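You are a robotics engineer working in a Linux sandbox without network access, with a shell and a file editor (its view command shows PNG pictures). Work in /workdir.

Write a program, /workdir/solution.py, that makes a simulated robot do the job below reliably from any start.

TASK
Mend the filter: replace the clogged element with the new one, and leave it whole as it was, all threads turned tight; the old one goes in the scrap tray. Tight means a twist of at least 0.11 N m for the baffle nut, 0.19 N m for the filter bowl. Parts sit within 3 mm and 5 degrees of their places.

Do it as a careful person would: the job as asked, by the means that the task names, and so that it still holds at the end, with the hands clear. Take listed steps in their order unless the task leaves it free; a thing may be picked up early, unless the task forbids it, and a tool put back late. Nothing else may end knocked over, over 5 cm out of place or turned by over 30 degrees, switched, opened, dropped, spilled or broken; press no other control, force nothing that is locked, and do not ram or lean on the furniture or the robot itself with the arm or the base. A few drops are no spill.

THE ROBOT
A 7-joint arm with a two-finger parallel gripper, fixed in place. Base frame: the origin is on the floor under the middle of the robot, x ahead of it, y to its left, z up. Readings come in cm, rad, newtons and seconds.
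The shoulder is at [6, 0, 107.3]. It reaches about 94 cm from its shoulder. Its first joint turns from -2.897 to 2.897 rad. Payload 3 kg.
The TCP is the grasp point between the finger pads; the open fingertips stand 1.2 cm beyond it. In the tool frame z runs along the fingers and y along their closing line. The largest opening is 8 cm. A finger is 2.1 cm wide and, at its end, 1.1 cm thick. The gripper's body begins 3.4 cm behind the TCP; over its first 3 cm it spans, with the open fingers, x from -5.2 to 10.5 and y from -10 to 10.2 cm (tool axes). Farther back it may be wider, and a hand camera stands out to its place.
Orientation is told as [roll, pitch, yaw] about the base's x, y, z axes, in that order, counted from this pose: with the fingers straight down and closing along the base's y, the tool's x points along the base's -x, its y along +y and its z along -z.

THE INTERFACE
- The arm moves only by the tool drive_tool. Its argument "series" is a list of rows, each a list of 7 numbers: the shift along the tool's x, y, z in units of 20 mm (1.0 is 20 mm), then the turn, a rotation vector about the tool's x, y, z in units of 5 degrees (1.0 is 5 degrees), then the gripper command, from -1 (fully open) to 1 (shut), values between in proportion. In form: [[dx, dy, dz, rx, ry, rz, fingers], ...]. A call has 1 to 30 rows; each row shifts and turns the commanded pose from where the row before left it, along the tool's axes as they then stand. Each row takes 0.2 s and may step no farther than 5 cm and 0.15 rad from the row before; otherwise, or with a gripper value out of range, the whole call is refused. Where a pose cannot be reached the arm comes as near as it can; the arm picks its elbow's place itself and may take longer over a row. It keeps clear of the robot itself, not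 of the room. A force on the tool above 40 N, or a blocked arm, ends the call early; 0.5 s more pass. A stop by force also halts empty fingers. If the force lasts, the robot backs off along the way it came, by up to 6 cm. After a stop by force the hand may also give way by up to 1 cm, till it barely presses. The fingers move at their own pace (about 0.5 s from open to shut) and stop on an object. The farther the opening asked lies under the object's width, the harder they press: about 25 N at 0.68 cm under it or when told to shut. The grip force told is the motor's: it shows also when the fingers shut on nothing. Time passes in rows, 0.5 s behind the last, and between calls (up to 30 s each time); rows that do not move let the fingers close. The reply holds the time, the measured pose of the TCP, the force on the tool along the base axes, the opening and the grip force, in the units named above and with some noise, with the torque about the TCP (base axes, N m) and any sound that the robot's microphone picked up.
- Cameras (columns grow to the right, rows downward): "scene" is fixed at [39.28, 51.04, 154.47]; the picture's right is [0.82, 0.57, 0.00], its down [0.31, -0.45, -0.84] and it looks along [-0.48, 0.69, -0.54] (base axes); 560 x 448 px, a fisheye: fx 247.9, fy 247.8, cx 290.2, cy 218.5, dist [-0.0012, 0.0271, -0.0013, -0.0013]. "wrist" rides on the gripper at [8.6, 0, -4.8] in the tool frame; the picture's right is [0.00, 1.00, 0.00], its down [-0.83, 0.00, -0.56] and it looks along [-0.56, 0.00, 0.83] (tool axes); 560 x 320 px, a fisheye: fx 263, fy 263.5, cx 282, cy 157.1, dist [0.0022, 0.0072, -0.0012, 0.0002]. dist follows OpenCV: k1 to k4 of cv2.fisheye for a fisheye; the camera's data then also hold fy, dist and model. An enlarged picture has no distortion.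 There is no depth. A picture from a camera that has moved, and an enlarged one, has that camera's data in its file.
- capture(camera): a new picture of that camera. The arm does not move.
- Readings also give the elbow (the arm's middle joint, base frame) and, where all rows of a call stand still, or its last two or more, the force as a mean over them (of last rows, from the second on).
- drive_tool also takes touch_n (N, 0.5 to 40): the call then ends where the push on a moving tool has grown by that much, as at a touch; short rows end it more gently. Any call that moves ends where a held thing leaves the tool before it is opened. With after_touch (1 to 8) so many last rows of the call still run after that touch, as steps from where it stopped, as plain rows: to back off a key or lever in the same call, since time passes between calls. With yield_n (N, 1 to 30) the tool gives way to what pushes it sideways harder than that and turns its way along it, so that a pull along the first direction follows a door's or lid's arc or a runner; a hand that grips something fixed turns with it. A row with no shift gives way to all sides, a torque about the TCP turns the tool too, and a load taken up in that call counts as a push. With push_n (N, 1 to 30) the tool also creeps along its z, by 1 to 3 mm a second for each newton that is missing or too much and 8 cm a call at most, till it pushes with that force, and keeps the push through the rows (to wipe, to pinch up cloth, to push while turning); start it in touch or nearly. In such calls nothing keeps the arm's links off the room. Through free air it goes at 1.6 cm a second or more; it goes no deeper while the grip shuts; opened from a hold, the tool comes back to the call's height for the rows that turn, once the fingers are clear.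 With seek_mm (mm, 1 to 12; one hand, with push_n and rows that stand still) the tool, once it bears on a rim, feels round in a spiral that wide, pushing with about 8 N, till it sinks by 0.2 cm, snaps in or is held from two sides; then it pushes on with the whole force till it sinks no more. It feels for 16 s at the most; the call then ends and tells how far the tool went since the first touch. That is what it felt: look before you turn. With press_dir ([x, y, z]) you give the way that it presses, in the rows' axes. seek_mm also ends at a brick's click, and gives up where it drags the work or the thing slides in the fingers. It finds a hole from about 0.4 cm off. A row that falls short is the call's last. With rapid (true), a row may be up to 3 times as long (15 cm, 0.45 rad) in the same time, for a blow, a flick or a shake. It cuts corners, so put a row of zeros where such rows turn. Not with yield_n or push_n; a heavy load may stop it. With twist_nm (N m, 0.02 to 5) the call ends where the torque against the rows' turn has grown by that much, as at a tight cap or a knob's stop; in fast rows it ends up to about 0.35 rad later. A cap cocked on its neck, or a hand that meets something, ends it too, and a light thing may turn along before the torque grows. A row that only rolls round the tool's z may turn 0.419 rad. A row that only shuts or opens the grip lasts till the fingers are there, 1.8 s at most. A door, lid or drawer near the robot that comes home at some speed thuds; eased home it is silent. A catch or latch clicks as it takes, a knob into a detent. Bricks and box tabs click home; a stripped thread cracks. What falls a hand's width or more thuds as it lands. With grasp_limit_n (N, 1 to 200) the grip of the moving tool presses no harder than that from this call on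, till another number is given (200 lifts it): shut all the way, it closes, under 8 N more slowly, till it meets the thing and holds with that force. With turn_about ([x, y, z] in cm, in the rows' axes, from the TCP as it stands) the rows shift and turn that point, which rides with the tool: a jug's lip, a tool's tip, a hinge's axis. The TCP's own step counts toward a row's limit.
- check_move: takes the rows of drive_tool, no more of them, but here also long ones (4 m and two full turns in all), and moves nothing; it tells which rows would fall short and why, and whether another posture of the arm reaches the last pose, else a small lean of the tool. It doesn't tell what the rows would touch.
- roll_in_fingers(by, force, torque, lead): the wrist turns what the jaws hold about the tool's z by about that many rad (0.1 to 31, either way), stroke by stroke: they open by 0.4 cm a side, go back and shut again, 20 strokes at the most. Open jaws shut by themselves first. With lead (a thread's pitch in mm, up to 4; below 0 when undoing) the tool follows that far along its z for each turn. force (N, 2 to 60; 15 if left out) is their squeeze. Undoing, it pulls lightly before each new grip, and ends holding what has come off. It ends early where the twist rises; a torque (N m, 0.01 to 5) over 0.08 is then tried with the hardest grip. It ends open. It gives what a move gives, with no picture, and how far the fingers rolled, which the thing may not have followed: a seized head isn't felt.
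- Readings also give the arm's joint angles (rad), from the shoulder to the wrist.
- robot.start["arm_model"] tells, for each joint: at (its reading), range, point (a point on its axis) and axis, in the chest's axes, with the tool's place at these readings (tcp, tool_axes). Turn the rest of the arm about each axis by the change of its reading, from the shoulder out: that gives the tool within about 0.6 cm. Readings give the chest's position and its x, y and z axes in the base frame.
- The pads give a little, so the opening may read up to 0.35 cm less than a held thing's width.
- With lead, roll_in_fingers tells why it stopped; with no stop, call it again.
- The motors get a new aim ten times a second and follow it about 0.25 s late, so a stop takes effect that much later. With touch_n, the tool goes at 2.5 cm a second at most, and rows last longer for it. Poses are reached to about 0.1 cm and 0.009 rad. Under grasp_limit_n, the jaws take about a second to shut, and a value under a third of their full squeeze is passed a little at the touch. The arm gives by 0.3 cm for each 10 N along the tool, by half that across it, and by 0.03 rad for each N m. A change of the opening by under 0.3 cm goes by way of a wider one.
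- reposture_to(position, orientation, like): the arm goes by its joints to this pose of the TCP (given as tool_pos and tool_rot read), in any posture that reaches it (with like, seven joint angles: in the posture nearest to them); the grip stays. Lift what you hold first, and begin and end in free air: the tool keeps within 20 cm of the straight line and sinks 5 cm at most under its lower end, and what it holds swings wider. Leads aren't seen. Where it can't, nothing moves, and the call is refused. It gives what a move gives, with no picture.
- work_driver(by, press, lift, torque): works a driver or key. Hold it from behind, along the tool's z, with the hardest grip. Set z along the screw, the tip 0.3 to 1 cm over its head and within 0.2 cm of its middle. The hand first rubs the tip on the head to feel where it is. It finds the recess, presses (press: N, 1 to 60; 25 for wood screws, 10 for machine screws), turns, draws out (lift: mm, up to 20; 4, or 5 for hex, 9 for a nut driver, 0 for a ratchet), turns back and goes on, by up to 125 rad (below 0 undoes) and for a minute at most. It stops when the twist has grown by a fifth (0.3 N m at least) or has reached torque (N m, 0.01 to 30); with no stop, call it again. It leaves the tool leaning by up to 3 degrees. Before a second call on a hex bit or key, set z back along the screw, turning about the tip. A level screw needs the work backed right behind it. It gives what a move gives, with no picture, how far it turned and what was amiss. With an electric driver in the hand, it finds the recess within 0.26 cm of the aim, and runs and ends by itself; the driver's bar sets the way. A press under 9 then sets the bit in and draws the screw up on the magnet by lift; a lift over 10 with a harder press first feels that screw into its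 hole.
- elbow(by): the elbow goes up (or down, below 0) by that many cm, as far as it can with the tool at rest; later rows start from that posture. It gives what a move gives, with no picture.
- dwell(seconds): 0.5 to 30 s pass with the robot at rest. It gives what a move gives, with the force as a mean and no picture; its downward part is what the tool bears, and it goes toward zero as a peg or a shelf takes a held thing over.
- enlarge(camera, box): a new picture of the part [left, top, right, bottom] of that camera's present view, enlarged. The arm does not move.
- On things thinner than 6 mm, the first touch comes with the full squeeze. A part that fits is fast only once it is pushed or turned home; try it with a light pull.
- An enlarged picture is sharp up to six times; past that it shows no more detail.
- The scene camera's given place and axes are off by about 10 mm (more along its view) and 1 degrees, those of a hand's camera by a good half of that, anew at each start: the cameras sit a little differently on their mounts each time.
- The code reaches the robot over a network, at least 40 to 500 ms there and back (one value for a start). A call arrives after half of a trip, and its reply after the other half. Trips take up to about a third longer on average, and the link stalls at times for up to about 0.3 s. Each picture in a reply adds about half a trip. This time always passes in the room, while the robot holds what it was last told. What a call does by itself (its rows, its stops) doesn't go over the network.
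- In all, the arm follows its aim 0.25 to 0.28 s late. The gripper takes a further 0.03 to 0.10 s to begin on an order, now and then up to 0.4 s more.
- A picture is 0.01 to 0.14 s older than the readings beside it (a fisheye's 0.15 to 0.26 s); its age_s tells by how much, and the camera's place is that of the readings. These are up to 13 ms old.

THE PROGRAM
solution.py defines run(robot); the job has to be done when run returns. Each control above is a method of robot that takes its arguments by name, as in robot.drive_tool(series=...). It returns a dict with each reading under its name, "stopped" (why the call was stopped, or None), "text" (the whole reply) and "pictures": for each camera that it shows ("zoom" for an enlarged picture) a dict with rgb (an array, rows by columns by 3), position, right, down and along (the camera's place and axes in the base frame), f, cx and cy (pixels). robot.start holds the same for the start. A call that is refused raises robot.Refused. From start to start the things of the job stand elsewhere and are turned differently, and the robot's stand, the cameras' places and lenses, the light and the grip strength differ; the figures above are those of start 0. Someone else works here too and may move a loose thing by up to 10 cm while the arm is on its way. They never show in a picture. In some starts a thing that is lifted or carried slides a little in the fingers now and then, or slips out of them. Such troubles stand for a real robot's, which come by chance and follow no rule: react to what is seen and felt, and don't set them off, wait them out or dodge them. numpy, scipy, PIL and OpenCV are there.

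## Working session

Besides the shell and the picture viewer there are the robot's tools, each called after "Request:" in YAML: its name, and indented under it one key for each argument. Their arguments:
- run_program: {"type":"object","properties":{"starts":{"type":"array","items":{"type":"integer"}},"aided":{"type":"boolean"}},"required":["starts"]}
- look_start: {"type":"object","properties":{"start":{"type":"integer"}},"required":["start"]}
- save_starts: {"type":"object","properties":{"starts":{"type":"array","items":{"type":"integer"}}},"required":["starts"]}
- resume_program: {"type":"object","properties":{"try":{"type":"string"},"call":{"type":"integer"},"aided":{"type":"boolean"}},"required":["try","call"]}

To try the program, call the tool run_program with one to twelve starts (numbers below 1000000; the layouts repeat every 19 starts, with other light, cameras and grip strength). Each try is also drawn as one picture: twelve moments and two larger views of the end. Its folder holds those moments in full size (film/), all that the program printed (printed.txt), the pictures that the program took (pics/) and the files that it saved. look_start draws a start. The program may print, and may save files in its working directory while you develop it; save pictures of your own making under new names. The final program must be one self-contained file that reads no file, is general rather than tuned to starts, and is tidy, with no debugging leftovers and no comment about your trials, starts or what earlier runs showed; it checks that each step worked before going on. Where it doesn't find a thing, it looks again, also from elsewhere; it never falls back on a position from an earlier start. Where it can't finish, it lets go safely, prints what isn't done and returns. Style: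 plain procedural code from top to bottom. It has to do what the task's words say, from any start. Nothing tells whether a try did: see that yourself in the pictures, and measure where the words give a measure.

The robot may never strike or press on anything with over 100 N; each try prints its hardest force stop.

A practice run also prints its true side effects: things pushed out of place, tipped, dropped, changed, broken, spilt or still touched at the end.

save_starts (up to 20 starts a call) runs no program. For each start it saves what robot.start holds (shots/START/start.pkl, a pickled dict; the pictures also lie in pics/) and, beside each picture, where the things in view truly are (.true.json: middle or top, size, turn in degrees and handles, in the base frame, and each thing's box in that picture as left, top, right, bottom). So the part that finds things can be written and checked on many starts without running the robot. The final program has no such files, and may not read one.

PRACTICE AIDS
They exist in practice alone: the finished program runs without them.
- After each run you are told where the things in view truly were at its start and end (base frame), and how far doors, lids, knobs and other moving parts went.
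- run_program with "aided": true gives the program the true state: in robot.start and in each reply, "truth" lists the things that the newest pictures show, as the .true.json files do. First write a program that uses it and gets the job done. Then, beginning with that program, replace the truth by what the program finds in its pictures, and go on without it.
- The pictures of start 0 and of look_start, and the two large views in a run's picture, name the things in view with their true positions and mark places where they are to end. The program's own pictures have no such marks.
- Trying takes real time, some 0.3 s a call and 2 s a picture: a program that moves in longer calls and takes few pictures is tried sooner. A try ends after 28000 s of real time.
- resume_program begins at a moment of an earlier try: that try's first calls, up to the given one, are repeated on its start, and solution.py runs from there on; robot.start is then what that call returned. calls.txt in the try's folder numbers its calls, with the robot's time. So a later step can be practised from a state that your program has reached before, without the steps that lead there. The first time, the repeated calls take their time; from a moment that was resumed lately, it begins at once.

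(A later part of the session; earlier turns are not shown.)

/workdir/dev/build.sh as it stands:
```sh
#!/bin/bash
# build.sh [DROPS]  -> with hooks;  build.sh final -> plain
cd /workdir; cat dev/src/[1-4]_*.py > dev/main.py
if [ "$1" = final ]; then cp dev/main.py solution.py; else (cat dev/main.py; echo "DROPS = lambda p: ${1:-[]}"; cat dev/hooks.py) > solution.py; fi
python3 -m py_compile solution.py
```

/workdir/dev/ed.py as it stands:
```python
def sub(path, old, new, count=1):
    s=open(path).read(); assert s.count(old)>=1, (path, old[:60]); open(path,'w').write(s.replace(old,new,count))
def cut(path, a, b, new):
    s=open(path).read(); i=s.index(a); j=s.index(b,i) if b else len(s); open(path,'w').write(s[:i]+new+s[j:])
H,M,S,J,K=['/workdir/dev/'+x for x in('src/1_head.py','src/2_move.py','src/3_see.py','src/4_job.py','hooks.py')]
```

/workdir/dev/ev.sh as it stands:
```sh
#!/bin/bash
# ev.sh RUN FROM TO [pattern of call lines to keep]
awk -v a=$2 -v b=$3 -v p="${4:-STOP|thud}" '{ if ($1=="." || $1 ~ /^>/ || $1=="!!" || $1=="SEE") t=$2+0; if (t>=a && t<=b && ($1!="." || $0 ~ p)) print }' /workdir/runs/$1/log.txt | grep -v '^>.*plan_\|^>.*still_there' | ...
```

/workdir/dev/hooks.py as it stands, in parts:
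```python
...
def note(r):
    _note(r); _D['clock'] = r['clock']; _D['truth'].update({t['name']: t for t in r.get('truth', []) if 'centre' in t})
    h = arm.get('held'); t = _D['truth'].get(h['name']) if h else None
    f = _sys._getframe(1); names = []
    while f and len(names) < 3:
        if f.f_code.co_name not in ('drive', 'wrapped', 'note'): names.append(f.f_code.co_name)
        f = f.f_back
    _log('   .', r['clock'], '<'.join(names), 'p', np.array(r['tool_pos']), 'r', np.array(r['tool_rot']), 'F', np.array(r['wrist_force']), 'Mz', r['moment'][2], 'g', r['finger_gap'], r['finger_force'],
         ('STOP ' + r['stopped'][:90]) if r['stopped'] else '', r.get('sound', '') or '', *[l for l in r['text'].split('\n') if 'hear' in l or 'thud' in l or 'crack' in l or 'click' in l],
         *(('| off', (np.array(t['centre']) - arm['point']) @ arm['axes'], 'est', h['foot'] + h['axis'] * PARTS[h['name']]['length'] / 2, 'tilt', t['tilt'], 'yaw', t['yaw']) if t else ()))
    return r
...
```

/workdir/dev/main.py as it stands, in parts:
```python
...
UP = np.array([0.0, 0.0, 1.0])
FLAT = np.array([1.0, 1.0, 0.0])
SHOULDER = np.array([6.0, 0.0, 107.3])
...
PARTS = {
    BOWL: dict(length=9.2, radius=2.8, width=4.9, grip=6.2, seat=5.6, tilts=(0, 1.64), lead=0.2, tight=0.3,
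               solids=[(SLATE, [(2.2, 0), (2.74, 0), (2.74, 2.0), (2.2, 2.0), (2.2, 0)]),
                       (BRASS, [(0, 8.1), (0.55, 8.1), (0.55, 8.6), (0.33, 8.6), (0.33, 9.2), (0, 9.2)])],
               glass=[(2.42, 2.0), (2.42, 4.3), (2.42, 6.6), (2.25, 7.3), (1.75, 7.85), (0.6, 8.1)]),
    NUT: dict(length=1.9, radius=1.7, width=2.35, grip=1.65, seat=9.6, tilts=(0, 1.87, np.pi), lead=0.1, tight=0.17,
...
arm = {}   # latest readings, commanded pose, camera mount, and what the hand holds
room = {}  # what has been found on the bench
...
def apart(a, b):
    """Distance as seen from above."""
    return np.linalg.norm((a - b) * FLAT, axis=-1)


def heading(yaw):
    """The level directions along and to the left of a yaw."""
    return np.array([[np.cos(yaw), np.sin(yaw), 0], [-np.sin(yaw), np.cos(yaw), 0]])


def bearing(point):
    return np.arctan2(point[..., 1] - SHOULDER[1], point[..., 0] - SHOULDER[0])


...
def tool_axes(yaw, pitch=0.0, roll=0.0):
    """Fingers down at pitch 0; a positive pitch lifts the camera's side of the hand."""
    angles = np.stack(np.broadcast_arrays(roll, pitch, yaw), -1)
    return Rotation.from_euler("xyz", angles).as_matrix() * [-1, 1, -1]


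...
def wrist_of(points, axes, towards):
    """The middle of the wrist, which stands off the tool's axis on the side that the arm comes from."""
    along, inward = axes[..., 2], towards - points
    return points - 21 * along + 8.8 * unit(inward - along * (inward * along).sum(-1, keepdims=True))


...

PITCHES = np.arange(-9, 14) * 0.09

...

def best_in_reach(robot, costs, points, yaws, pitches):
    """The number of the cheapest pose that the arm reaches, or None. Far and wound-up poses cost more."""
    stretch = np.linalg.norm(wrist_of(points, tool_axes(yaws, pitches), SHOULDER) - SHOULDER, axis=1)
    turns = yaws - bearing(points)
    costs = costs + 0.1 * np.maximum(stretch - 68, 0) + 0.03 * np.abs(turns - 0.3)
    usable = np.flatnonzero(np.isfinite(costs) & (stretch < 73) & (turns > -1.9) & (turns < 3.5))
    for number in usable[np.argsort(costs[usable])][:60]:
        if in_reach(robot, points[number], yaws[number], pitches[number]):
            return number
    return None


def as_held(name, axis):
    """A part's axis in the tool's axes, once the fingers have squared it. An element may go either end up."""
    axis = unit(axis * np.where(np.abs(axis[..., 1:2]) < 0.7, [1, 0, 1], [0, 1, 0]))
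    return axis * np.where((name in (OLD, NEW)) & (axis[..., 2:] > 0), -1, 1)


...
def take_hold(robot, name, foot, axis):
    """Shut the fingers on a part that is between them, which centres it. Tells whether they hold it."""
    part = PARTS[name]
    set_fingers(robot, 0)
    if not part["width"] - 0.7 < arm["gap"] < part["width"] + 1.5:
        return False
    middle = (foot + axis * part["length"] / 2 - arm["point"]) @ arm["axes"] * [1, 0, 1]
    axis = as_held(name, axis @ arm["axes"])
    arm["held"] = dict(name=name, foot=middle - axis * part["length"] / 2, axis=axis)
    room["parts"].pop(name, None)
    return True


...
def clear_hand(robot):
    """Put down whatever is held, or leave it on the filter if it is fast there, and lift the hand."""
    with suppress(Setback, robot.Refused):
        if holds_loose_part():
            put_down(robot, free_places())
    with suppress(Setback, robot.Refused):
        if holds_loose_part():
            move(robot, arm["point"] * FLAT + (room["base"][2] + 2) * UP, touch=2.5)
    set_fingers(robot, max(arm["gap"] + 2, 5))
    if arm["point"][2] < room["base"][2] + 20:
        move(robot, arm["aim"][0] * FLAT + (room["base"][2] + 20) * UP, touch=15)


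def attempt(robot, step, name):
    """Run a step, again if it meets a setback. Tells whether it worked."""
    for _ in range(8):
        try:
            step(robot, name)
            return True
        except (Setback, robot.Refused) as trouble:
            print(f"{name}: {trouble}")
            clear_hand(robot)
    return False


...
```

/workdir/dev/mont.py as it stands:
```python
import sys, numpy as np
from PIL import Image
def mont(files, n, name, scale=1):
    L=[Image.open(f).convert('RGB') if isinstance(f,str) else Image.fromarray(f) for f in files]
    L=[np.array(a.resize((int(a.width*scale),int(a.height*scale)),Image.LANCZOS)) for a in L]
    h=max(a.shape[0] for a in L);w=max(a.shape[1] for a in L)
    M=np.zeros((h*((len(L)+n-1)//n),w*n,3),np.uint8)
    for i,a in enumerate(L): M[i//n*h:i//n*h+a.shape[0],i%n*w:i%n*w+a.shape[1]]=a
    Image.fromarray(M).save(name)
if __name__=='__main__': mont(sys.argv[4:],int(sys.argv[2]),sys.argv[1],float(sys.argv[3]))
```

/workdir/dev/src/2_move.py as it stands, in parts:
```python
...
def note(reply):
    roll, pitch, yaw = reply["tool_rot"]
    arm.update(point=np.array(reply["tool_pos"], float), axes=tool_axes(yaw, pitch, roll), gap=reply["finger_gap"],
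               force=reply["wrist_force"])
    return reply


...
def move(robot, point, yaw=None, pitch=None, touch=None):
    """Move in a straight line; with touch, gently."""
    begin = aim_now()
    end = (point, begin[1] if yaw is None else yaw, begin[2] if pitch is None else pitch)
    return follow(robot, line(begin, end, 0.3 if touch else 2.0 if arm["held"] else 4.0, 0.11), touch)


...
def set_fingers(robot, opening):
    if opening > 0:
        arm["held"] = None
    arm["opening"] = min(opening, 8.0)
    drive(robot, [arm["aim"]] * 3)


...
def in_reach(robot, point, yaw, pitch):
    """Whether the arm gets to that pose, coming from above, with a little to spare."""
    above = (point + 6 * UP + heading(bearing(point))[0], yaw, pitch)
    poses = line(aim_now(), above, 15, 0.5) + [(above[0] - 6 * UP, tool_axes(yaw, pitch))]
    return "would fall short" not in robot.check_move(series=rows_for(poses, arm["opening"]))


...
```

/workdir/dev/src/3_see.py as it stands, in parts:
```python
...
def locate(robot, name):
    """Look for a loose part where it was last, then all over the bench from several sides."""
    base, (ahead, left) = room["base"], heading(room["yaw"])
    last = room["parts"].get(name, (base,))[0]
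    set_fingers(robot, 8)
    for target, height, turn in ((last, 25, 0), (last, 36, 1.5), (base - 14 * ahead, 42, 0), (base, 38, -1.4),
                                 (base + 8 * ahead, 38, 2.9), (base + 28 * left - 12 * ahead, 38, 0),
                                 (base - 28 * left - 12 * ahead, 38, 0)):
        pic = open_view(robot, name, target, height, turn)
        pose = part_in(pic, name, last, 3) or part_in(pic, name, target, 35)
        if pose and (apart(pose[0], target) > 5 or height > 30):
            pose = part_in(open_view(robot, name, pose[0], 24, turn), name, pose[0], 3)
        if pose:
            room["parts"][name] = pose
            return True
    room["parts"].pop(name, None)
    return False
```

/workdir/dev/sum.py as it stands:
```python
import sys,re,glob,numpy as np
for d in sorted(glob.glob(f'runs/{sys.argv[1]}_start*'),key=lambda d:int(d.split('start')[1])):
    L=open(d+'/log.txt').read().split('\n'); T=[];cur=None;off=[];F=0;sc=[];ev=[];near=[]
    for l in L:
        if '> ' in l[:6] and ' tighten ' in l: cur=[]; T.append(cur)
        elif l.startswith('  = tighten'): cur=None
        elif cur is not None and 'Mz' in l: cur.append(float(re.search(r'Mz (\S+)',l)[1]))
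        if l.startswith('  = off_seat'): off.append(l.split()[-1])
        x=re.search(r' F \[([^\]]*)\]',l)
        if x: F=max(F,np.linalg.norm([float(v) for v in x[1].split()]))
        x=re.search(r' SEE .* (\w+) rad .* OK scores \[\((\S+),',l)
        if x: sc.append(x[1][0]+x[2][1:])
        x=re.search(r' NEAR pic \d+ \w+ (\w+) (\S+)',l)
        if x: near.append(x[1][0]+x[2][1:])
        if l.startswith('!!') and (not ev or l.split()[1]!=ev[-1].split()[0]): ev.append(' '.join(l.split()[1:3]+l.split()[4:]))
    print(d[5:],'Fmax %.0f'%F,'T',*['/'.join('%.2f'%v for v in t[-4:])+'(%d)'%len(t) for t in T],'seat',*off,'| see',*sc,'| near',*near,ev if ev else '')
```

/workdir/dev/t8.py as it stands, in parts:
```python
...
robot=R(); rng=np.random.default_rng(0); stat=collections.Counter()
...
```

```bash
cd /workdir && cat dev/t8.py; cat dev/t9.py; cat dev/sh.py; cat dev/l.sh; python3 dev/sum.py 017 | cut -c1-900
```

```text
from sh import *
import time, collections
class R:
    def check_move(s,**k): return {}
robot=R(); rng=np.random.default_rng(0); stat=collections.Counter()
for run in ['015_start1','015_start2','015_start3','015_start5','015_start7','015_start12','015_start13','015_start16','014_start11']:
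    S=shots(run); k=S[min(n for n in S if m.NEW in S[n]['room'].get('parts',{}) and S[n]['by']=='open_view')]; setup(k); room=m.room
    base,H=room['base'],m.heading(room['yaw']); uv=lambda p:np.round(H@(p-base),1)
    m.arm.update(aim=(base+30*m.UP,m.tool_axes(m.bearing(base))),opening=8,held=None)
    room['parts']={m.NEW:room['parts'][m.NEW]}; room['fitted']=set()
    for n in(m.BOWL,m.NUT): room['parts'][n]=(m.free_places()[0],m.UP)
    room['parts'][m.OLD]=(room['tray'][0]+.55*m.UP,m.UP)
    out=[]
    for n in(m.NEW,m.NUT,m.BOWL):
        t0=time.time(); (p,y,pi,o),b=m.plan_grasp(robot,n,True); out.append(f"{n[-4:]} {uv(room['parts'][n][0])} turn {y-m.bearing(p):.1f} pitch {pi:.2f} {b}")
    print(run,'R %.0f'%m.apart(base,m.SHOULDER),*out,'%.2fs'%(time.time()-t0))
    if len(sys.argv)<2: continue
    keep=dict(room['parts'])
    for n in(m.NEW,m.NUT,m.BOWL,m.OLD):
        done=0
        while done<int(sys.argv[1]):
            room['parts']=dict(keep); room['fitted']={m.BOWL:{m.OLD,m.NUT},m.NUT:{m.OLD}}.get(n,set()) if rng.random()<2 else set()
            room['fitted']={m.NEW if x==m.OLD else x for x in room['fitted']}
            for x in room['fitted']: room['parts'].pop(x)
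            c=base+(keep[n][0]-base)*rng.uniform(0,1)*m.FLAT+rng.normal(0,5,3)*m.FLAT
            ax=m.leans(rng.choice(m.PARTS[n]['tilts']),[rng.uniform(0,6.28)])[0]
            foot=c-ax*m.PARTS[n]['length']/2; foot[2]=m.floor_at(c)+m.foot_height(n,ax)
            sk=np.concatenate([m.skin(n,foot,ax),[c+ax*0]])
            if m.distance_to(m.obstacles(but=n),sk).min()<0.05 or m.inside_bench(c)<0: continue
            done+=1; room['parts'][n]=(foot,ax); tl=round(np.degrees(np.arccos(ax[2])))
            try:
                (p,y,pi,o),b=m.plan_grasp(robot,n,True); r='shift' if b else 'ok'
            except m.Setback: r='NONE'; print('   none',n,tl,uv(c),'axis',np.round(H@ax,2))
            stat[n,tl,r]+=1
for k in sorted(stat): print(k,stat[k])
from sh import *
from scipy.spatial.transform import Rotation as Rot
model,out=pickle.load(open(sys.argv[1],'rb'))
if len(sys.argv)>2: print(model); print(out[0][1].keys())
def fk(q):
    Js=[dict(point=a,axis=b,at=c) for a,b,c in zip(model['point'],model['axis'],model['at'])]; R=np.eye(3); t=np.zeros(3); P=[]
    for j,a in zip(Js,q):
        p=R@np.array(j['point'])+t; ax=R@np.array(j['axis']); P.append(p+[0,0,107.3])
        D=Rot.from_rotvec(ax*(a-j['at'])).as_matrix(); R=D@R; t=D@(t-p)+p
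    return np.array(P), R@np.array(model['tcp'])+t+[0,0,107.3]
for tag,r in out:
    if r is None: print(tag); continue
    if tag=='home' and len(sys.argv)<4: continue
    q=r['joint angles']; P,tcp=fk(q); p=np.array(r['tool_pos']); ro,pi,ya=r['tool_rot']; A=m.tool_axes(ya,pi,ro)
    print(tag,'q',np.array(q),'elbow',np.round(np.array(r['elbow'])-p),'W',np.round(P[5]-p),'model',np.round(m.wrist_of(p,A,m.SHOULDER+30*m.UP)-p),'%.1f'%np.linalg.norm(tcp-p))
import sys; sys.path.insert(0,'dev')
import pickle, numpy as np, cv2, main as m
from mont import mont
np.set_printoptions(precision=2,suppress=True,linewidth=200)
def shots(run):
    out={}
    with open(f'runs/{run}/shots.pkl','rb') as f:
        while True:
            try: k=pickle.load(f); out[k['n']]=k
            except Exception: return out
def setup(k):
    m.room.clear(); m.room.update(k['room']); p=k['pic']
    m.arm.update(point=p['tool'][0],axes=p['tool'][1],gap=k['gap'],grey=k['grey'],mount=k['mount']); return m.prepare(p)
if __name__=='__main__':
    L=[]
    for a in sys.argv[3:]:
        run,ns=a.split(':'); S=shots(run)
        for n in ns.split(','): L.append((255*(S[int(n)]['pic']['rgb']/255.)**.7).astype(np.uint8))
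    mont(L,int(sys.argv[1]),'pics/r.png',float(sys.argv[2]))
#!/bin/bash
sed 's/clogged element/old/; s/new element/new/; s/baffle nut/nut/; s/filter bowl/bowl/; s/np.float64//g; s/^   \. //; s/stopped in row [0-9]*: //; s/; the comm[^|]*//; s/the force on the tool changed by as much as was asked/touch/; s/\(\.[0-9][0-9]\)[0-9]*/\1/g; s/  */ /g; s/<attempt//; s/<mend//; s/ est \[[^]]*\]//'
017_start23 Fmax 8 T seat 0.13 | see e.79 e.85 b.71 b.66 e.82 e.86 e.87 e.87 e.71 e.85 e.88 e.73 | near e.75 e.72 e.78 ['140.80 put_down dropped for practice', '325.40 put_down dropped for practice', '457.30 put_down dropped for practice', '554.90 lower_onto_filter dropped for practice', '703.10 fetch the baffle nut was not found', '802.60 fetch the baffle nut was not found', '901.70 fetch the baffle nut was not found', '998.80 fetch the baffle nut was not found', '1098.20 fetch the baffle nut was not found', '1205.50 fetch the baffle nut was not found', '1321.70 fetch the baffle nut was not found', '1437.80 fetch the baffle nut was not found']
017_start24 Fmax 9 T 0.12/0.18/0.23/0.18(7) seat 0.08 | see e.59 e.9 b.75 b.67 n.57 n.61 n.61 e.77 e.9 e.91 n.82 n.76 n.7 n.72 n.86 n.83 b.67 b.66 b.66 b.66 b.65 b.67 b.67 b.67 | near e.76 e.84 n.80 n.79 n.78 n.82 n.81 ['152.20 put_down dropped for practice', '339.80 put_down dropped for practice', '411.20 put_down dropped for practice', '501.50 find_tray a move was stopped (stopped in row 2: the force on the tool passed its limit at 44 N (the readings are from after the stop); the commanded pose is now the measured one)', '576.10 scrap the clogged element was not found', '642.30 scrap the clogged element was not found', '709.60 scrap the clogged element was not found', '774.80 scrap the clogged element was not found', '839.70 scrap the clogged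 element was not found', '905.80 scrap the clogged element was not found', '972.00 scrap the clogged element was not found', '1009.70 lower_onto_f
017_start25 Fmax 9 T 0.13/0.17/0.25(3) 0.32/0.28/0.28/0.49(9) seat 0.17 | see e.79 e.88 b.66 b.73 n.78 e.86 e.86 e.87 e.72 e.88 e.85 e.94 n.75 n.84 n.79 b.66 b.72 b.78 e.74 | near e.83 e.71 e.95 n.77 n.77 b.70 b.71 ['176.30 put_down dropped for practice', '373.90 put_down dropped for practice', '438.00 put_down dropped for practice', '575.50 lower_onto_filter dropped for practice', '718.10 put_down dropped for practice']
017_start26 Fmax 12 T 0.23/0.23/0.10/0.20(7) seat 0.15 | see e.79 e.81 b.77 b.63 b.59 n.64 n.73 e.85 e.86 e.86 e.86 e.8 e.83 e.75 n.63 n.65 n.59 n.54 b.85 n.54 n.66 n.53 n.64 n.83 n.79 n.77 b.71 | near e.42 e.47 e.74 e.83 n.74 n.21 n.17 n.68 n.72 n.76 b.68 ['174.40 put_down dropped for practice', '391.80 put_down dropped for practice', '468.90 put_down dropped for practice', '621.10 lower_onto_filter dropped for practice', '723.40 put_down dropped for practice', '779.30 plan_grasp there is no way to grasp the filter bowl where it lies', '1292.30 locate no place to look from is in reach', '1301.40 locate no place to look from is in reach', '1305.60 locate no place to look from is in reach', '1310.00 locate no place to look from is in reach', '1314.20 locate no place to look from is in reach', '1318.40 locate no place to look from is in reach', '1322.70 locate no place to look from is in r
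017_start27 Fmax 9 T seat 0.10 | see e.78 e.85 b.67 n.69 n.67 e.73 e.79 e.79 e.69 e.87 e.84 n.62 e.69 | near e.84 e.86 e.71 n.75 ['146.60 put_down dropped for practice', '310.90 put_down dropped for practice', '368.30 put_down dropped for practice', '462.80 lower_onto_filter dropped for practice', '564.40 put_down dropped for practice', '671.30 fetch the baffle nut was not found', '771.50 fetch the baffle nut was not found', '872.70 fetch the baffle nut was not found', '971.20 fetch the baffle nut was not found', '1069.30 fetch the baffle nut was not found', '1167.20 fetch the baffle nut was not found', '1273.40 fetch the baffle nut was not found']
017_start28 Fmax 12 T seat | see e.77 e.85 b.66 b.73 e.58 e.82 e.84 e.66 e.84 e.65 | near e.87 e.72 ['161.70 put_down dropped for practice', '355.40 put_down dropped for practice', '504.90 put_down dropped for practice', '610.80 lower_onto_filter dropped for practice', '723.60 fetch the new element was not found', '832.40 fetch the new element was not found', '944.00 fetch the new element was not found', '1046.80 fetch the new element was not found', '1156.80 fetch the new element was not found', '1268.30 fetch the new element was not found', '1393.60 fetch the new element was not found']
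017_start30 Fmax 11 T 0.17/0.27(2) 0.29/0.35/0.34/0.32(8) seat 0.08 | see e.69 e.91 b.77 n.88 n.76 e.89 e.89 e.9 e.77 e.91 e.82 e.8 n.72 n.74 n.72 b.79 n.84 n.84 b.78 b.83 b.78 e.76 | near e.85 e.73 e.82 e.97 n.78 b.64 n.76 n.79 b.01 b.73 ['172.80 put_down dropped for practice', '362.10 put_down dropped for practice', '432.60 put_down dropped for practice', '558.70 lower_onto_filter dropped for practice', '615.60 put_down the new element slipped out of the fingers', '732.50 put_down dropped for practice']
017_start31 Fmax 9 T 0.23/0.22/0.21(3) 0.25/0.37/0.32/0.36(6) seat 0.06 | see e.86 e.84 b.62 b.71 n.74 e.87 e.83 e.84 e.83 e.67 e.87 e.88 n.7 n.7 b.71 n.62 n.74 n.77 b.81 e.72 | near e.76 e.74 e.76 n.79 b.64 n.72 n.76 n.78 b.74 ['174.60 put_down dropped for practice', '360.40 put_down dropped for practice', '420.40 put_down dropped for practice', '552.20 lower_onto_filter dropped for practice', '667.00 put_down dropped for practice', '766.40 put_down the baffle nut slipped out of the fingers']
```

```bash
cd /workdir && bash dev/ev.sh 017_start26 700 1300 | cut -c1-190 | head -120
```

```text
>>> 709.80 put_down
 = plan_release (([21.85, 65.85, 75.88]), 2.60, 0.80, 1.97, -0.08)
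DROP nut
720.80 set_fingers<travel<put_down p [34.17 48.44 84.7 ] r [ 0.01 1.35 -2.71] F [ 0.3 -0.4 0.4] g 7.97 0.10 heard: thud
!! 723.40 put_down Setback dropped for practice
!! 723.40 fetch Setback dropped for practice
!! 723.40 screw_on Setback dropped for practice
> 723.40 clear_hand
> 732.40 screw_on nut
>> 732.40 fetch nut
>>> 732.40 pick nut
>>>> 732.40 locate nut
 SEE 741.80 pic 39 nut rad 3 NONE scores [(0.25, 107)] at [41.68 48.4 75.37] yaw 178.23 err [-1.12 9.6 0.47] true tilt 180 -44.00
 SEE 741.80 pic 39 nut rad 35 OK scores [(0.65, 0), (0.65, 0), (0.64, 107), (0.64, 107)] at [42.27 38.9 74.91] yaw 0.00 err [-0.53 0.1 0.01] true tilt 180 -44.00
 SEE 751.70 pic 40 nut rad 3 NONE scores [(0.45, 180), (0.45, 0), (0.39, 107)] at [42.68 38.63 74.91] yaw -180.00 err [-0.12 -0.17 0.01] true tilt 180 -44.00
 SEE 760.40 pic 41 nut rad 3 NONE scores []
 SEE 760.40 pic 41 nut rad 35 OK scores [(0.59, 0), (0.59, 0), (0.59, 0), (0.57, 107)] at [45.52 46.73 74.91] yaw 0.00 err [2.72 7.93 0.01] true tilt 180 -44.00
 SEE 769.60 pic 42 nut rad 3 OK scores [(0.54, 180), (0.54, 107), (0.45, 0)] at [45.28 46.98 74.91] yaw -180.00 err [2.48 8.18 0.01] true tilt 180 -44.00
 = plan_grasp ((([45.28, 46.98, 75.68]), 2.44, -0.18, 5.19), ['bowl'])
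>>>> 769.60 pick bowl
>>>>> 769.60 locate bowl
 SEE 779.30 pic 43 bowl rad 3 OK scores [(0.85, 94), (0.49, 0)] at [47.12 49.65 76.45] yaw 45.73 err [ 0.02 0.05 -0.15] true tilt 94 138.00
!! 779.30 plan_grasp Setback there is no way to grasp the bowl where it lies
!! 779.30 pick Setback there is no way to grasp the bowl where it lies
!! 779.30 pick Setback there is no way to grasp the bowl where it lies
!! 779.30 fetch Setback there is no way to grasp the bowl where it lies
!! 779.30 screw_on Setback there is no way to grasp the bowl where it lies
> 779.30 clear_hand
> 790.00 screw_on nut
>> 790.00 fetch nut
>>> 790.00 pick nut
>>>> 790.00 locate nut
 SEE 793.60 pic 44 nut rad 3 NONE scores [(0.42, 0), (0.39, 107), (0.29, 180)] at [44.04 47.24 74.91] yaw 0.00 err [1.24 8.44 0.01] true tilt 180 -44.00
 SEE 793.60 pic 44 nut rad 35 NONE scores [(0.39, 107), (0.39, 107), (0.38, 0), (0.37, 107)] at [44.01 47.65 75.39] yaw 42.67 err [1.21 8.85 0.49] true tilt 180 -44.00
 SEE 806.50 pic 45 nut rad 3 NONE scores []
 SEE 806.50 pic 45 nut rad 35 OK scores [(0.54, 180), (0.54, 180), (0.54, 180), (0.46, 107)] at [43.05 38.74 74.91] yaw -180.00 err [ 0.25 -0.06 0.01] true tilt 180 -44.00
 SEE 814.00 pic 46 nut rad 3 OK scores [(0.66, 180), (0.36, 107), (0.31, 0)] at [42.95 38.69 74.91] yaw -180.00 err [ 0.15 -0.11 0.01] true tilt 180 -44.00
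 = plan_grasp ((([42.95, 38.69, 75.9 ]), 3.42, 0.80, 5.17), [])
 NEAR pic 47 nut 0.21 err [-1.32 -0.39 0.01]
 = still_there False
>>>> 823.70 locate nut
 SEE 834.40 pic 48 nut rad 3 NONE scores [(0.46, 180), (0.43, 0), (0.36, 107)] at [42.7 38.63 74.91] yaw -180.00 err [-0.1 -0.17 0.01] true tilt 180 -44.00
 SEE 834.40 pic 48 nut rad 35 NONE scores [(0.43, 0), (0.43, 0), (0.41, 0), (0.41, 107)] at [42.32 38.57 74.91] yaw 0.00 err [-0.48 -0.23 0.01] true tilt 180 -44.00
 SEE 847.00 pic 49 nut rad 3 OK scores [(0.53, 180), (0.36, 0), (0.32, 107)] at [42.99 38.69 74.91] yaw -180.00 err [ 0.19 -0.11 0.01] true tilt 180 -44.00
 SEE 852.40 pic 50 nut rad 3 OK scores [(0.64, 180), (0.33, 107), (0.33, 0)] at [42.93 38.7 74.91] yaw -180.00 err [ 0.13 -0.1 0.01] true tilt 180 -44.00
 = plan_grasp ((([42.93, 38.7 , 75.9 ]), 3.42, 0.80, 5.17), [])
 NEAR pic 51 nut 0.17 err [-0.3 0.33 0.01]
 = still_there False
>>> 869.50 put_down
 = plan_release None
 = plan_release None
 = plan_release None
 = plan_release None
 = plan_release None
 = plan_release None
 = plan_release None
 = plan_release None
 = plan_release None
 = plan_release (([26.13, 47.44, 75.96]), 1.33, -0.44, 1.87, -0.31)
>>> 995.80 pick nut
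>>>> 995.80 locate nut
 SEE 1001.90 pic 52 nut rad 3 OK scores [(0.83, 107), (0.63, 180), (0.61, 0)] at [26.24 47.62 75.38] yaw 78.47 err [ 0.04 -0.18 -0.02] true tilt 107 173.00
 = plan_grasp ((([26.43, 48.56, 75.75]), 4.51, 0.27, 5.17), [])
 NEAR pic 53 nut 0.68 err [ 0. 0.09 -0.01]
 = still_there True
>>> 1027.40 put_down
 = plan_release (([23.07, 66.56, 76.94]), 3.72, 0.99, 1.15, -0.05)
1033.70 put_down p [22.91 66.87 78.96] r [-0.01 1. -2.57] F [-0.9 1.1 0.1] g 2.29 36.00 STOP the arm was blocked (forearm on something outside)| off [-1.23 0.04 0.05] tilt 64 yaw 117.00
>>> 1037.50 pick nut
>>>> 1037.50 locate nut
 SEE 1049.50 pic 54 nut rad 3 OK scores [(0.79, 107), (0.54, 0), (0.43, 180)] at [24.69 66.85 75.38] yaw -25.73 err [ 0.09 -0.05 -0.02] true tilt 107 88.00
 = plan_grasp ((([25.55, 66.43, 75.75]), 2.95, -0.27, 6.00), [])
 NEAR pic 55 nut 0.72 err [ 0.17 -0. -0.02]
 = still_there True
>>> 1070.10 put_down
 = plan_release (([22.5 , 65.7 , 76.94]), 2.95, 0.99, 0.61, -0.18)
1079.00 put_down p [22.44 65.64 77.13] r [-0. 0.98 2.95] F [-0.3 -0.4 0.4] g 2.24 35.10 STOP touch| off [-1.27 -0.03 0.67] tilt 32 yaw 39.00
>>> 1082.90 pick nut
>>>> 1082.90 locate nut
 SEE 1092.30 pic 56 nut rad 3 OK scores [(0.77, 0), (0.62, 180), (0.55, 107)] at [22.62 65.61 74.91] yaw 0.00 err [ 0.02 -0.09 0.01] true tilt 0 34.00
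 = plan_grasp ((([22.62, 65.61, 75.61]), 1.58, 0.0, 5.16), [])
 NEAR pic 57 nut 0.76 err [ 0.02 -0.09 0.01]
 = still_there True
>> 1108.70 lower_onto_filter nut 0.60 3.70 0.00
1118.60 lower_onto_filter p [34.65 55.88 85.82] r [ 0. 0. -2.58] F [-0.2 1.3 1. ] g 2.29 35.70 STOP touch| off [-0.03 -0.04 0.72] tilt 0 yaw 168.00
1227.80 spin<screw_on p [34.62 55.9 85.2 ] r [0. 0. 1.94] F [-0.3 0.5 -0.6] g 2.31 36.10 STOP the torque grew by the amount asked| off [-0.01 0.02 0.7 ] tilt 0 yaw 163.00
>> 1232.70 tighten nut
 = tighten True
> 1241.80 screw_on bowl
>> 1241.80 fetch bowl
>>> 1241.80 pick bowl
>>>> 1241.80 locate bowl
 SEE 1247.50 pic 58 bowl rad 3 OK scores [(0.71, 94), (0.4, 0)] at [47.13 49.63 76.49] yaw 44.20 err [ 0.03 0.03 -0.11] true tilt 94 138.00
 = plan_grasp ((([48.49, 50.95, 76.36]), 3.91, -0.44, 7.23), [])
 NEAR pic 59 bowl 0.68 err [-0.05 0.06 -0.11]
 = still_there True
>>> 1276.00 put_down
 = plan_release (([22.04, 65.91, 80.63]), 3.91, 1.17, 0.02, 2.70)
1286.00 put_down p [21.63 65.53 83.94] r [-0.02 1.18 -2.39] F [-0.7 -0.7 -0.3] g 4.89 36.10 STOP the arm was blocked (forearm on something outside)| off [-1.95 0.02 0.62] tilt 1 yaw 91.00
>>> 1290.80 pick bowl
>>>> 1290.80 locate bowl
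!! 1292.30 locate Setback no place to look from is in reach
!! 1292.30 pick Setback no place to look from is in reach
!! 1292.30 fetch Setback no place to look from is in reach
!! 1292.30 screw_on Setback no place to look from is in reach
> 1292.30 clear_hand
> 1300.00 screw_on bowl
>> 1300.00 fetch bowl
>>> 1300.00 pick bowl
>>>> 1300.00 locate bowl
```

```bash
cd /workdir/dev && cp -r src src_017 && cat > /tmp/e.py <<'EOF'
from ed import *
sub(J,'PITCHES = np.arange(-9, 14) * 0.09','PITCHES = np.arange(-9, 10) * 0.09')
cut(J,'def best_in_reach','def as_held','''def best_in_reach(robot, costs, points, yaws, pitches):
    """The number of the cheapest pose that the arm reaches, or None.

    Poses cost more if they stretch the arm, wind up the last joint or bend the wrist backwards.
    """
    axes, turns = tool_axes(yaws, pitches), yaws - bearing(points)
    stretch = np.linalg.norm(wrist_of(points, axes, SHOULDER) - SHOULDER, axis=1)
    backwards = 0.2 - np.sin(pitches) * np.cos(turns) - 0.0106 * apart(points, SHOULDER)
    costs = costs + 0.1 * np.maximum(stretch - 68, 0) + 0.03 * np.abs(turns - 0.3) + 5 * np.maximum(backwards, 0)
    usable = np.flatnonzero(np.isfinite(costs) & (stretch < 73) & (turns > -1.9) & (turns < 3.5))
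    for number in usable[np.argsort(costs[usable])][:60]:
        if in_reach(robot, points[number], yaws[number], pitches[number]):
            return number
    return None


''')
sub(J,'''    """Shut the fingers on a part that is between them, which centres it. Tells whether they hold it."""
    part = PARTS[name]
    set_fingers(robot, 0)
    if not part["width"] - 0.7 < arm["gap"] < part["width"] + 1.5:
        return False''','''    """Shut the fingers on a part, which centres it. Tells whether they hold it; if not, they open again."""
    part, opening = PARTS[name], arm["opening"]
    set_fingers(robot, 0)
    if not part["width"] - 0.7 < arm["gap"] < part["width"] + 1.5:
        set_fingers(robot, opening)
        return False''')
sub(J,'''            return True
        set_fingers(robot, opening)
        move(robot, point + rise * UP)''','''            return True
        move(robot, point + rise * UP)''')
cut(J,'''    set_fingers(robot, max(arm["gap"] + 2, 5))''','def attempt','''    set_fingers(robot, max(arm["gap"] + 2, 5))
    with suppress(Setback, robot.Refused):
        rise_to(robot, 20)
    with suppress(Setback, robot.Refused):
        unwind_wrist(robot)


''')
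sub(M,'''               force=reply["wrist_force"])''','''               force=reply["wrist_force"], joints=reply["joint angles"])''')
open(M,'a').write('''

def rise_to(robot, height):
    """Lift the hand gently to at least that height over the bench."""
    if arm["point"][2] < room["base"][2] + height:
        move(robot, arm["aim"][0] * FLAT + (room["base"][2] + height) * UP, touch=15)


def unwind_wrist(robot):
    """If the wrist has turned over, bring it back to its plain posture, high over the bench."""
    if abs(arm["joints"][4]) > 1.3 or arm["joints"][5] < 0.3:
        with suppress(Setback):
            rise_to(robot, 34)
        turn = float(bearing(room["base"]))
        point = SHOULDER * FLAT + 50 * heading(turn)[0] + (room["base"][2] + 35) * UP
        note(robot.reposture_to(position=point.tolist(), orientation=[0, 0, turn], like=[turn, 0, 0, 2.2, 0, 1, 0]))
        arm["aim"] = arm["point"], arm["axes"]


''')
sub(K,"""'g', r['finger_gap'], r['finger_force'],""","""'g', r['finger_gap'], r['finger_force'], 'q', np.array(r['joint angles'][4:]),""")
EOF
python3 /tmp/e.py && tail -45 src/2_move.py | head -34; head -3 src/3_see.py; cd .. && bash dev/build.sh && python3 dev/t8.py 12 2>&1 | tail -75
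```

```text
# ---------------------------------------------------------------- pictures

def place_camera(pic, mount=None):
015_start1 R 64 ment [13.7  2.8] turn 2.6 pitch 0.27 []  nut [-12. -12.] turn 0.3 pitch 0.00 [] bowl [-4. 16.] turn 0.3 pitch 0.00 [] 0.70s
   none clogged element 90 [ -1.3 -24.4] axis [0.48 0.88]
015_start2 R 75 ment [-9.6  8. ] turn -0.5 pitch 0.00 []  nut [-12.  24.] turn 0.3 pitch 0.00 [] bowl [-12. -12.] turn 0.3 pitch 0.00 [] 0.71s
   none filter bowl 94 [-10.   -1.5] axis [ 0.68 -0.73]
   none filter bowl 94 [-5.7 -8.3] axis [-0.01  1.  ]
   none clogged element 90 [ 0.3 -6.3] axis [-0.99 -0.12]
015_start3 R 65 ment [-7.3 12.8] turn 0.8 pitch 0.00 []  nut [-10.  30.] turn 0.3 pitch 0.00 [] bowl [-12. -12.] turn 0.3 pitch 0.00 [] 0.73s
   none clogged element 0 [  3.9 -22.3] axis [0. 0.]
015_start5 R 77 ment [-11.5   2. ] turn -0.3 pitch 0.00 []  nut [-12.  18.] turn 0.3 pitch 0.00 [] bowl [-12. -14.] turn 0.3 pitch 0.00 [] 0.74s
   none filter bowl 94 [-8.  -6.6] axis [0.77 0.63]
   none clogged element 0 [  4.3 -22.2] axis [0. 0.]
015_start7 R 63 ment [12.4 23.9] turn 0.3 pitch -0.54 []  nut [-12.   6.] turn -0.5 pitch 0.00 [] bowl [-12. -12.] turn 0.3 pitch 0.00 [] 0.55s
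   none filter bowl 94 [-9.4 -0.5] axis [0.99 0.1 ]
   none clogged element 0 [  3.8 -22.7] axis [0. 0.]
   none clogged element 90 [  3.4 -23. ] axis [ 0.24 -0.97]
015_start12 R 65 ment [13.7  3.8] turn -0.5 pitch 0.00 []  nut [-12. -12.] turn 0.3 pitch 0.00 [] bowl [-12.  12.] turn 0.3 pitch 0.00 [] 0.69s
   none filter bowl 94 [-6.7  8. ] axis [-0.32 -0.95]
   none clogged element 0 [ -2.1 -22.6] axis [0. 0.]
015_start13 R 60 ment [6.4 7.6] turn 0.0 pitch 0.27 []  nut [-12. -12.] turn 0.3 pitch 0.00 [] bowl [-12.  12.] turn 0.3 pitch 0.00 [] 0.59s
   none filter bowl 94 [-9.4  2. ] axis [ 0.62 -0.78]
   none filter bowl 94 [ 8.5 -3.8] axis [-0.82 -0.56]
015_start16 R 72 ment [ 9.2 17.5] turn 0.0 pitch -0.54 []  nut [-12.   4.] turn -0.3 pitch 0.00 [] bowl [-12. -12.] turn 0.3 pitch 0.00 [] 0.71s
   none new element 90 [10.9 24.9] axis [ 0.94 -0.33]
   none new element 90 [ 6.1 -0.9] axis [-0.88  0.48]
   none clogged element 0 [ -2.2 -22.5] axis [0. 0.]
   none clogged element 90 [ 1.1 -8.9] axis [-0.83  0.56]
014_start11 R 65 ment [-9.9  3.4] turn -0.3 pitch 0.00 []  nut [-4. 20.] turn 0.3 pitch 0.00 [] bowl [-12. -14.] turn 0.3 pitch 0.00 [] 0.68s
   none clogged element 0 [ -2.1 -22.6] axis [0. 0.]
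('baffle nut', 0, 'ok') 36
('baffle nut', 0, 'shift') 1
('baffle nut', 107, 'ok') 26
('baffle nut', 107, 'shift') 2
('baffle nut', 180, 'ok') 42
('baffle nut', 180, 'shift') 1
('clogged element', 0, 'NONE') 6
('clogged element', 0, 'ok') 49
('clogged element', 0, 'shift') 3
('clogged element', 90, 'NONE') 4
('clogged element', 90, 'ok') 38
('clogged element', 90, 'shift') 8
('filter bowl', 0, 'ok') 60
('filter bowl', 94, 'NONE') 7
('filter bowl', 94, 'ok') 41
('new element', 0, 'ok') 61
('new element', 0, 'shift') 3
('new element', 90, 'NONE') 2
('new element', 90, 'ok') 39
('new element', 90, 'shift') 3Traceback (most recent call last):
  File "/tmp/e.py", line 1, in <module>
    from ed import *
ModuleNotFoundError: No module named 'ed'
```

```bash
cd /workdir/dev && tail -c 100 src/2_move.py | cat -A | tail -4; PYTHONPATH=. python3 /tmp/e.py && tail -28 src/2_move.py; cd .. && bash dev/build.sh && python3 dev/t8.py 12 2>&1 | grep -v "^01" | tail -55
```

```text
bot, list(zip(points, axes))[1:])$
    if points[-1, 2] > point[2] + 0.1:$
        move(robot, point)$
        tight = tight[spare < (1.2 if held else 1.6)]
        points[tight, 2] += 0.3
    rows_apart = np.abs(np.subtract.outer(*2 * [np.arange(len(points))]))
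    points[:, 2] = (points[:, 2] - 2.5 * np.maximum(rows_apart - 1, 0)).max(1)
    if points[0, 2] > arm["aim"][0][2] + 0.1:
        move(robot, points[0])
    follow(robot, list(zip(points, axes))[1:])
    if points[-1, 2] > point[2] + 0.1:
        move(robot, point)


def rise_to(robot, height):
    """Lift the hand gently to at least that height over the bench."""
    if arm["point"][2] < room["base"][2] + height:
        move(robot, arm["aim"][0] * FLAT + (room["base"][2] + height) * UP, touch=15)


def unwind_wrist(robot):
    """If the wrist has turned over, bring it back to its plain posture, high over the bench."""
    if abs(arm["joints"][4]) > 1.3 or arm["joints"][5] < 0.3:
        with suppress(Setback):
            rise_to(robot, 34)
        turn = float(bearing(room["base"]))
        point = SHOULDER * FLAT + 50 * heading(turn)[0] + (room["base"][2] + 35) * UP
        note(robot.reposture_to(position=point.tolist(), orientation=[0, 0, turn], like=[turn, 0, 0, 2.2, 0, 1, 0]))
        arm["aim"] = arm["point"], arm["axes"]


   none clogged element 90 [ -1.3 -24.4] axis [0.48 0.88]
   none filter bowl 94 [-10.   -1.5] axis [ 0.68 -0.73]
   none filter bowl 94 [-5.7 -8.3] axis [-0.01  1.  ]
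   none clogged element 90 [ 0.3 -6.3] axis [-0.99 -0.12]
   none clogged element 0 [  3.9 -22.3] axis [0. 0.]
   none filter bowl 94 [-8.  -6.6] axis [0.77 0.63]
   none clogged element 0 [  4.3 -22.2] axis [0. 0.]
   none filter bowl 94 [-9.4 -0.5] axis [0.99 0.1 ]
   none clogged element 0 [  3.8 -22.7] axis [0. 0.]
   none clogged element 90 [  3.4 -23. ] axis [ 0.24 -0.97]
   none filter bowl 94 [-6.7  8. ] axis [-0.32 -0.95]
   none clogged element 0 [ -2.1 -22.6] axis [0. 0.]
   none filter bowl 94 [-9.4  2. ] axis [ 0.62 -0.78]
   none filter bowl 94 [ 8.5 -3.8] axis [-0.82 -0.56]
   none new element 90 [10.9 24.9] axis [ 0.94 -0.33]
   none new element 90 [ 6.1 -0.9] axis [-0.88  0.48]
   none clogged element 0 [ -2.2 -22.5] axis [0. 0.]
   none clogged element 90 [ 1.1 -8.9] axis [-0.83  0.56]
   none clogged element 0 [ -2.1 -22.6] axis [0. 0.]
('baffle nut', 0, 'ok') 36
('baffle nut', 0, 'shift') 1
('baffle nut', 107, 'ok') 26
('baffle nut', 107, 'shift') 2
('baffle nut', 180, 'ok') 42
('baffle nut', 180, 'shift') 1
('clogged element', 0, 'NONE') 6
('clogged element', 0, 'ok') 49
('clogged element', 0, 'shift') 3
('clogged element', 90, 'NONE') 4
('clogged element', 90, 'ok') 38
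('clogged element', 90, 'shift') 8
('filter bowl', 0, 'ok') 60
('filter bowl', 94, 'NONE') 7
('filter bowl', 94, 'ok') 41
('new element', 0, 'ok') 61
('new element', 0, 'shift') 3
('new element', 90, 'NONE') 2
('new element', 90, 'ok') 39
('new element', 90, 'shift') 3
```

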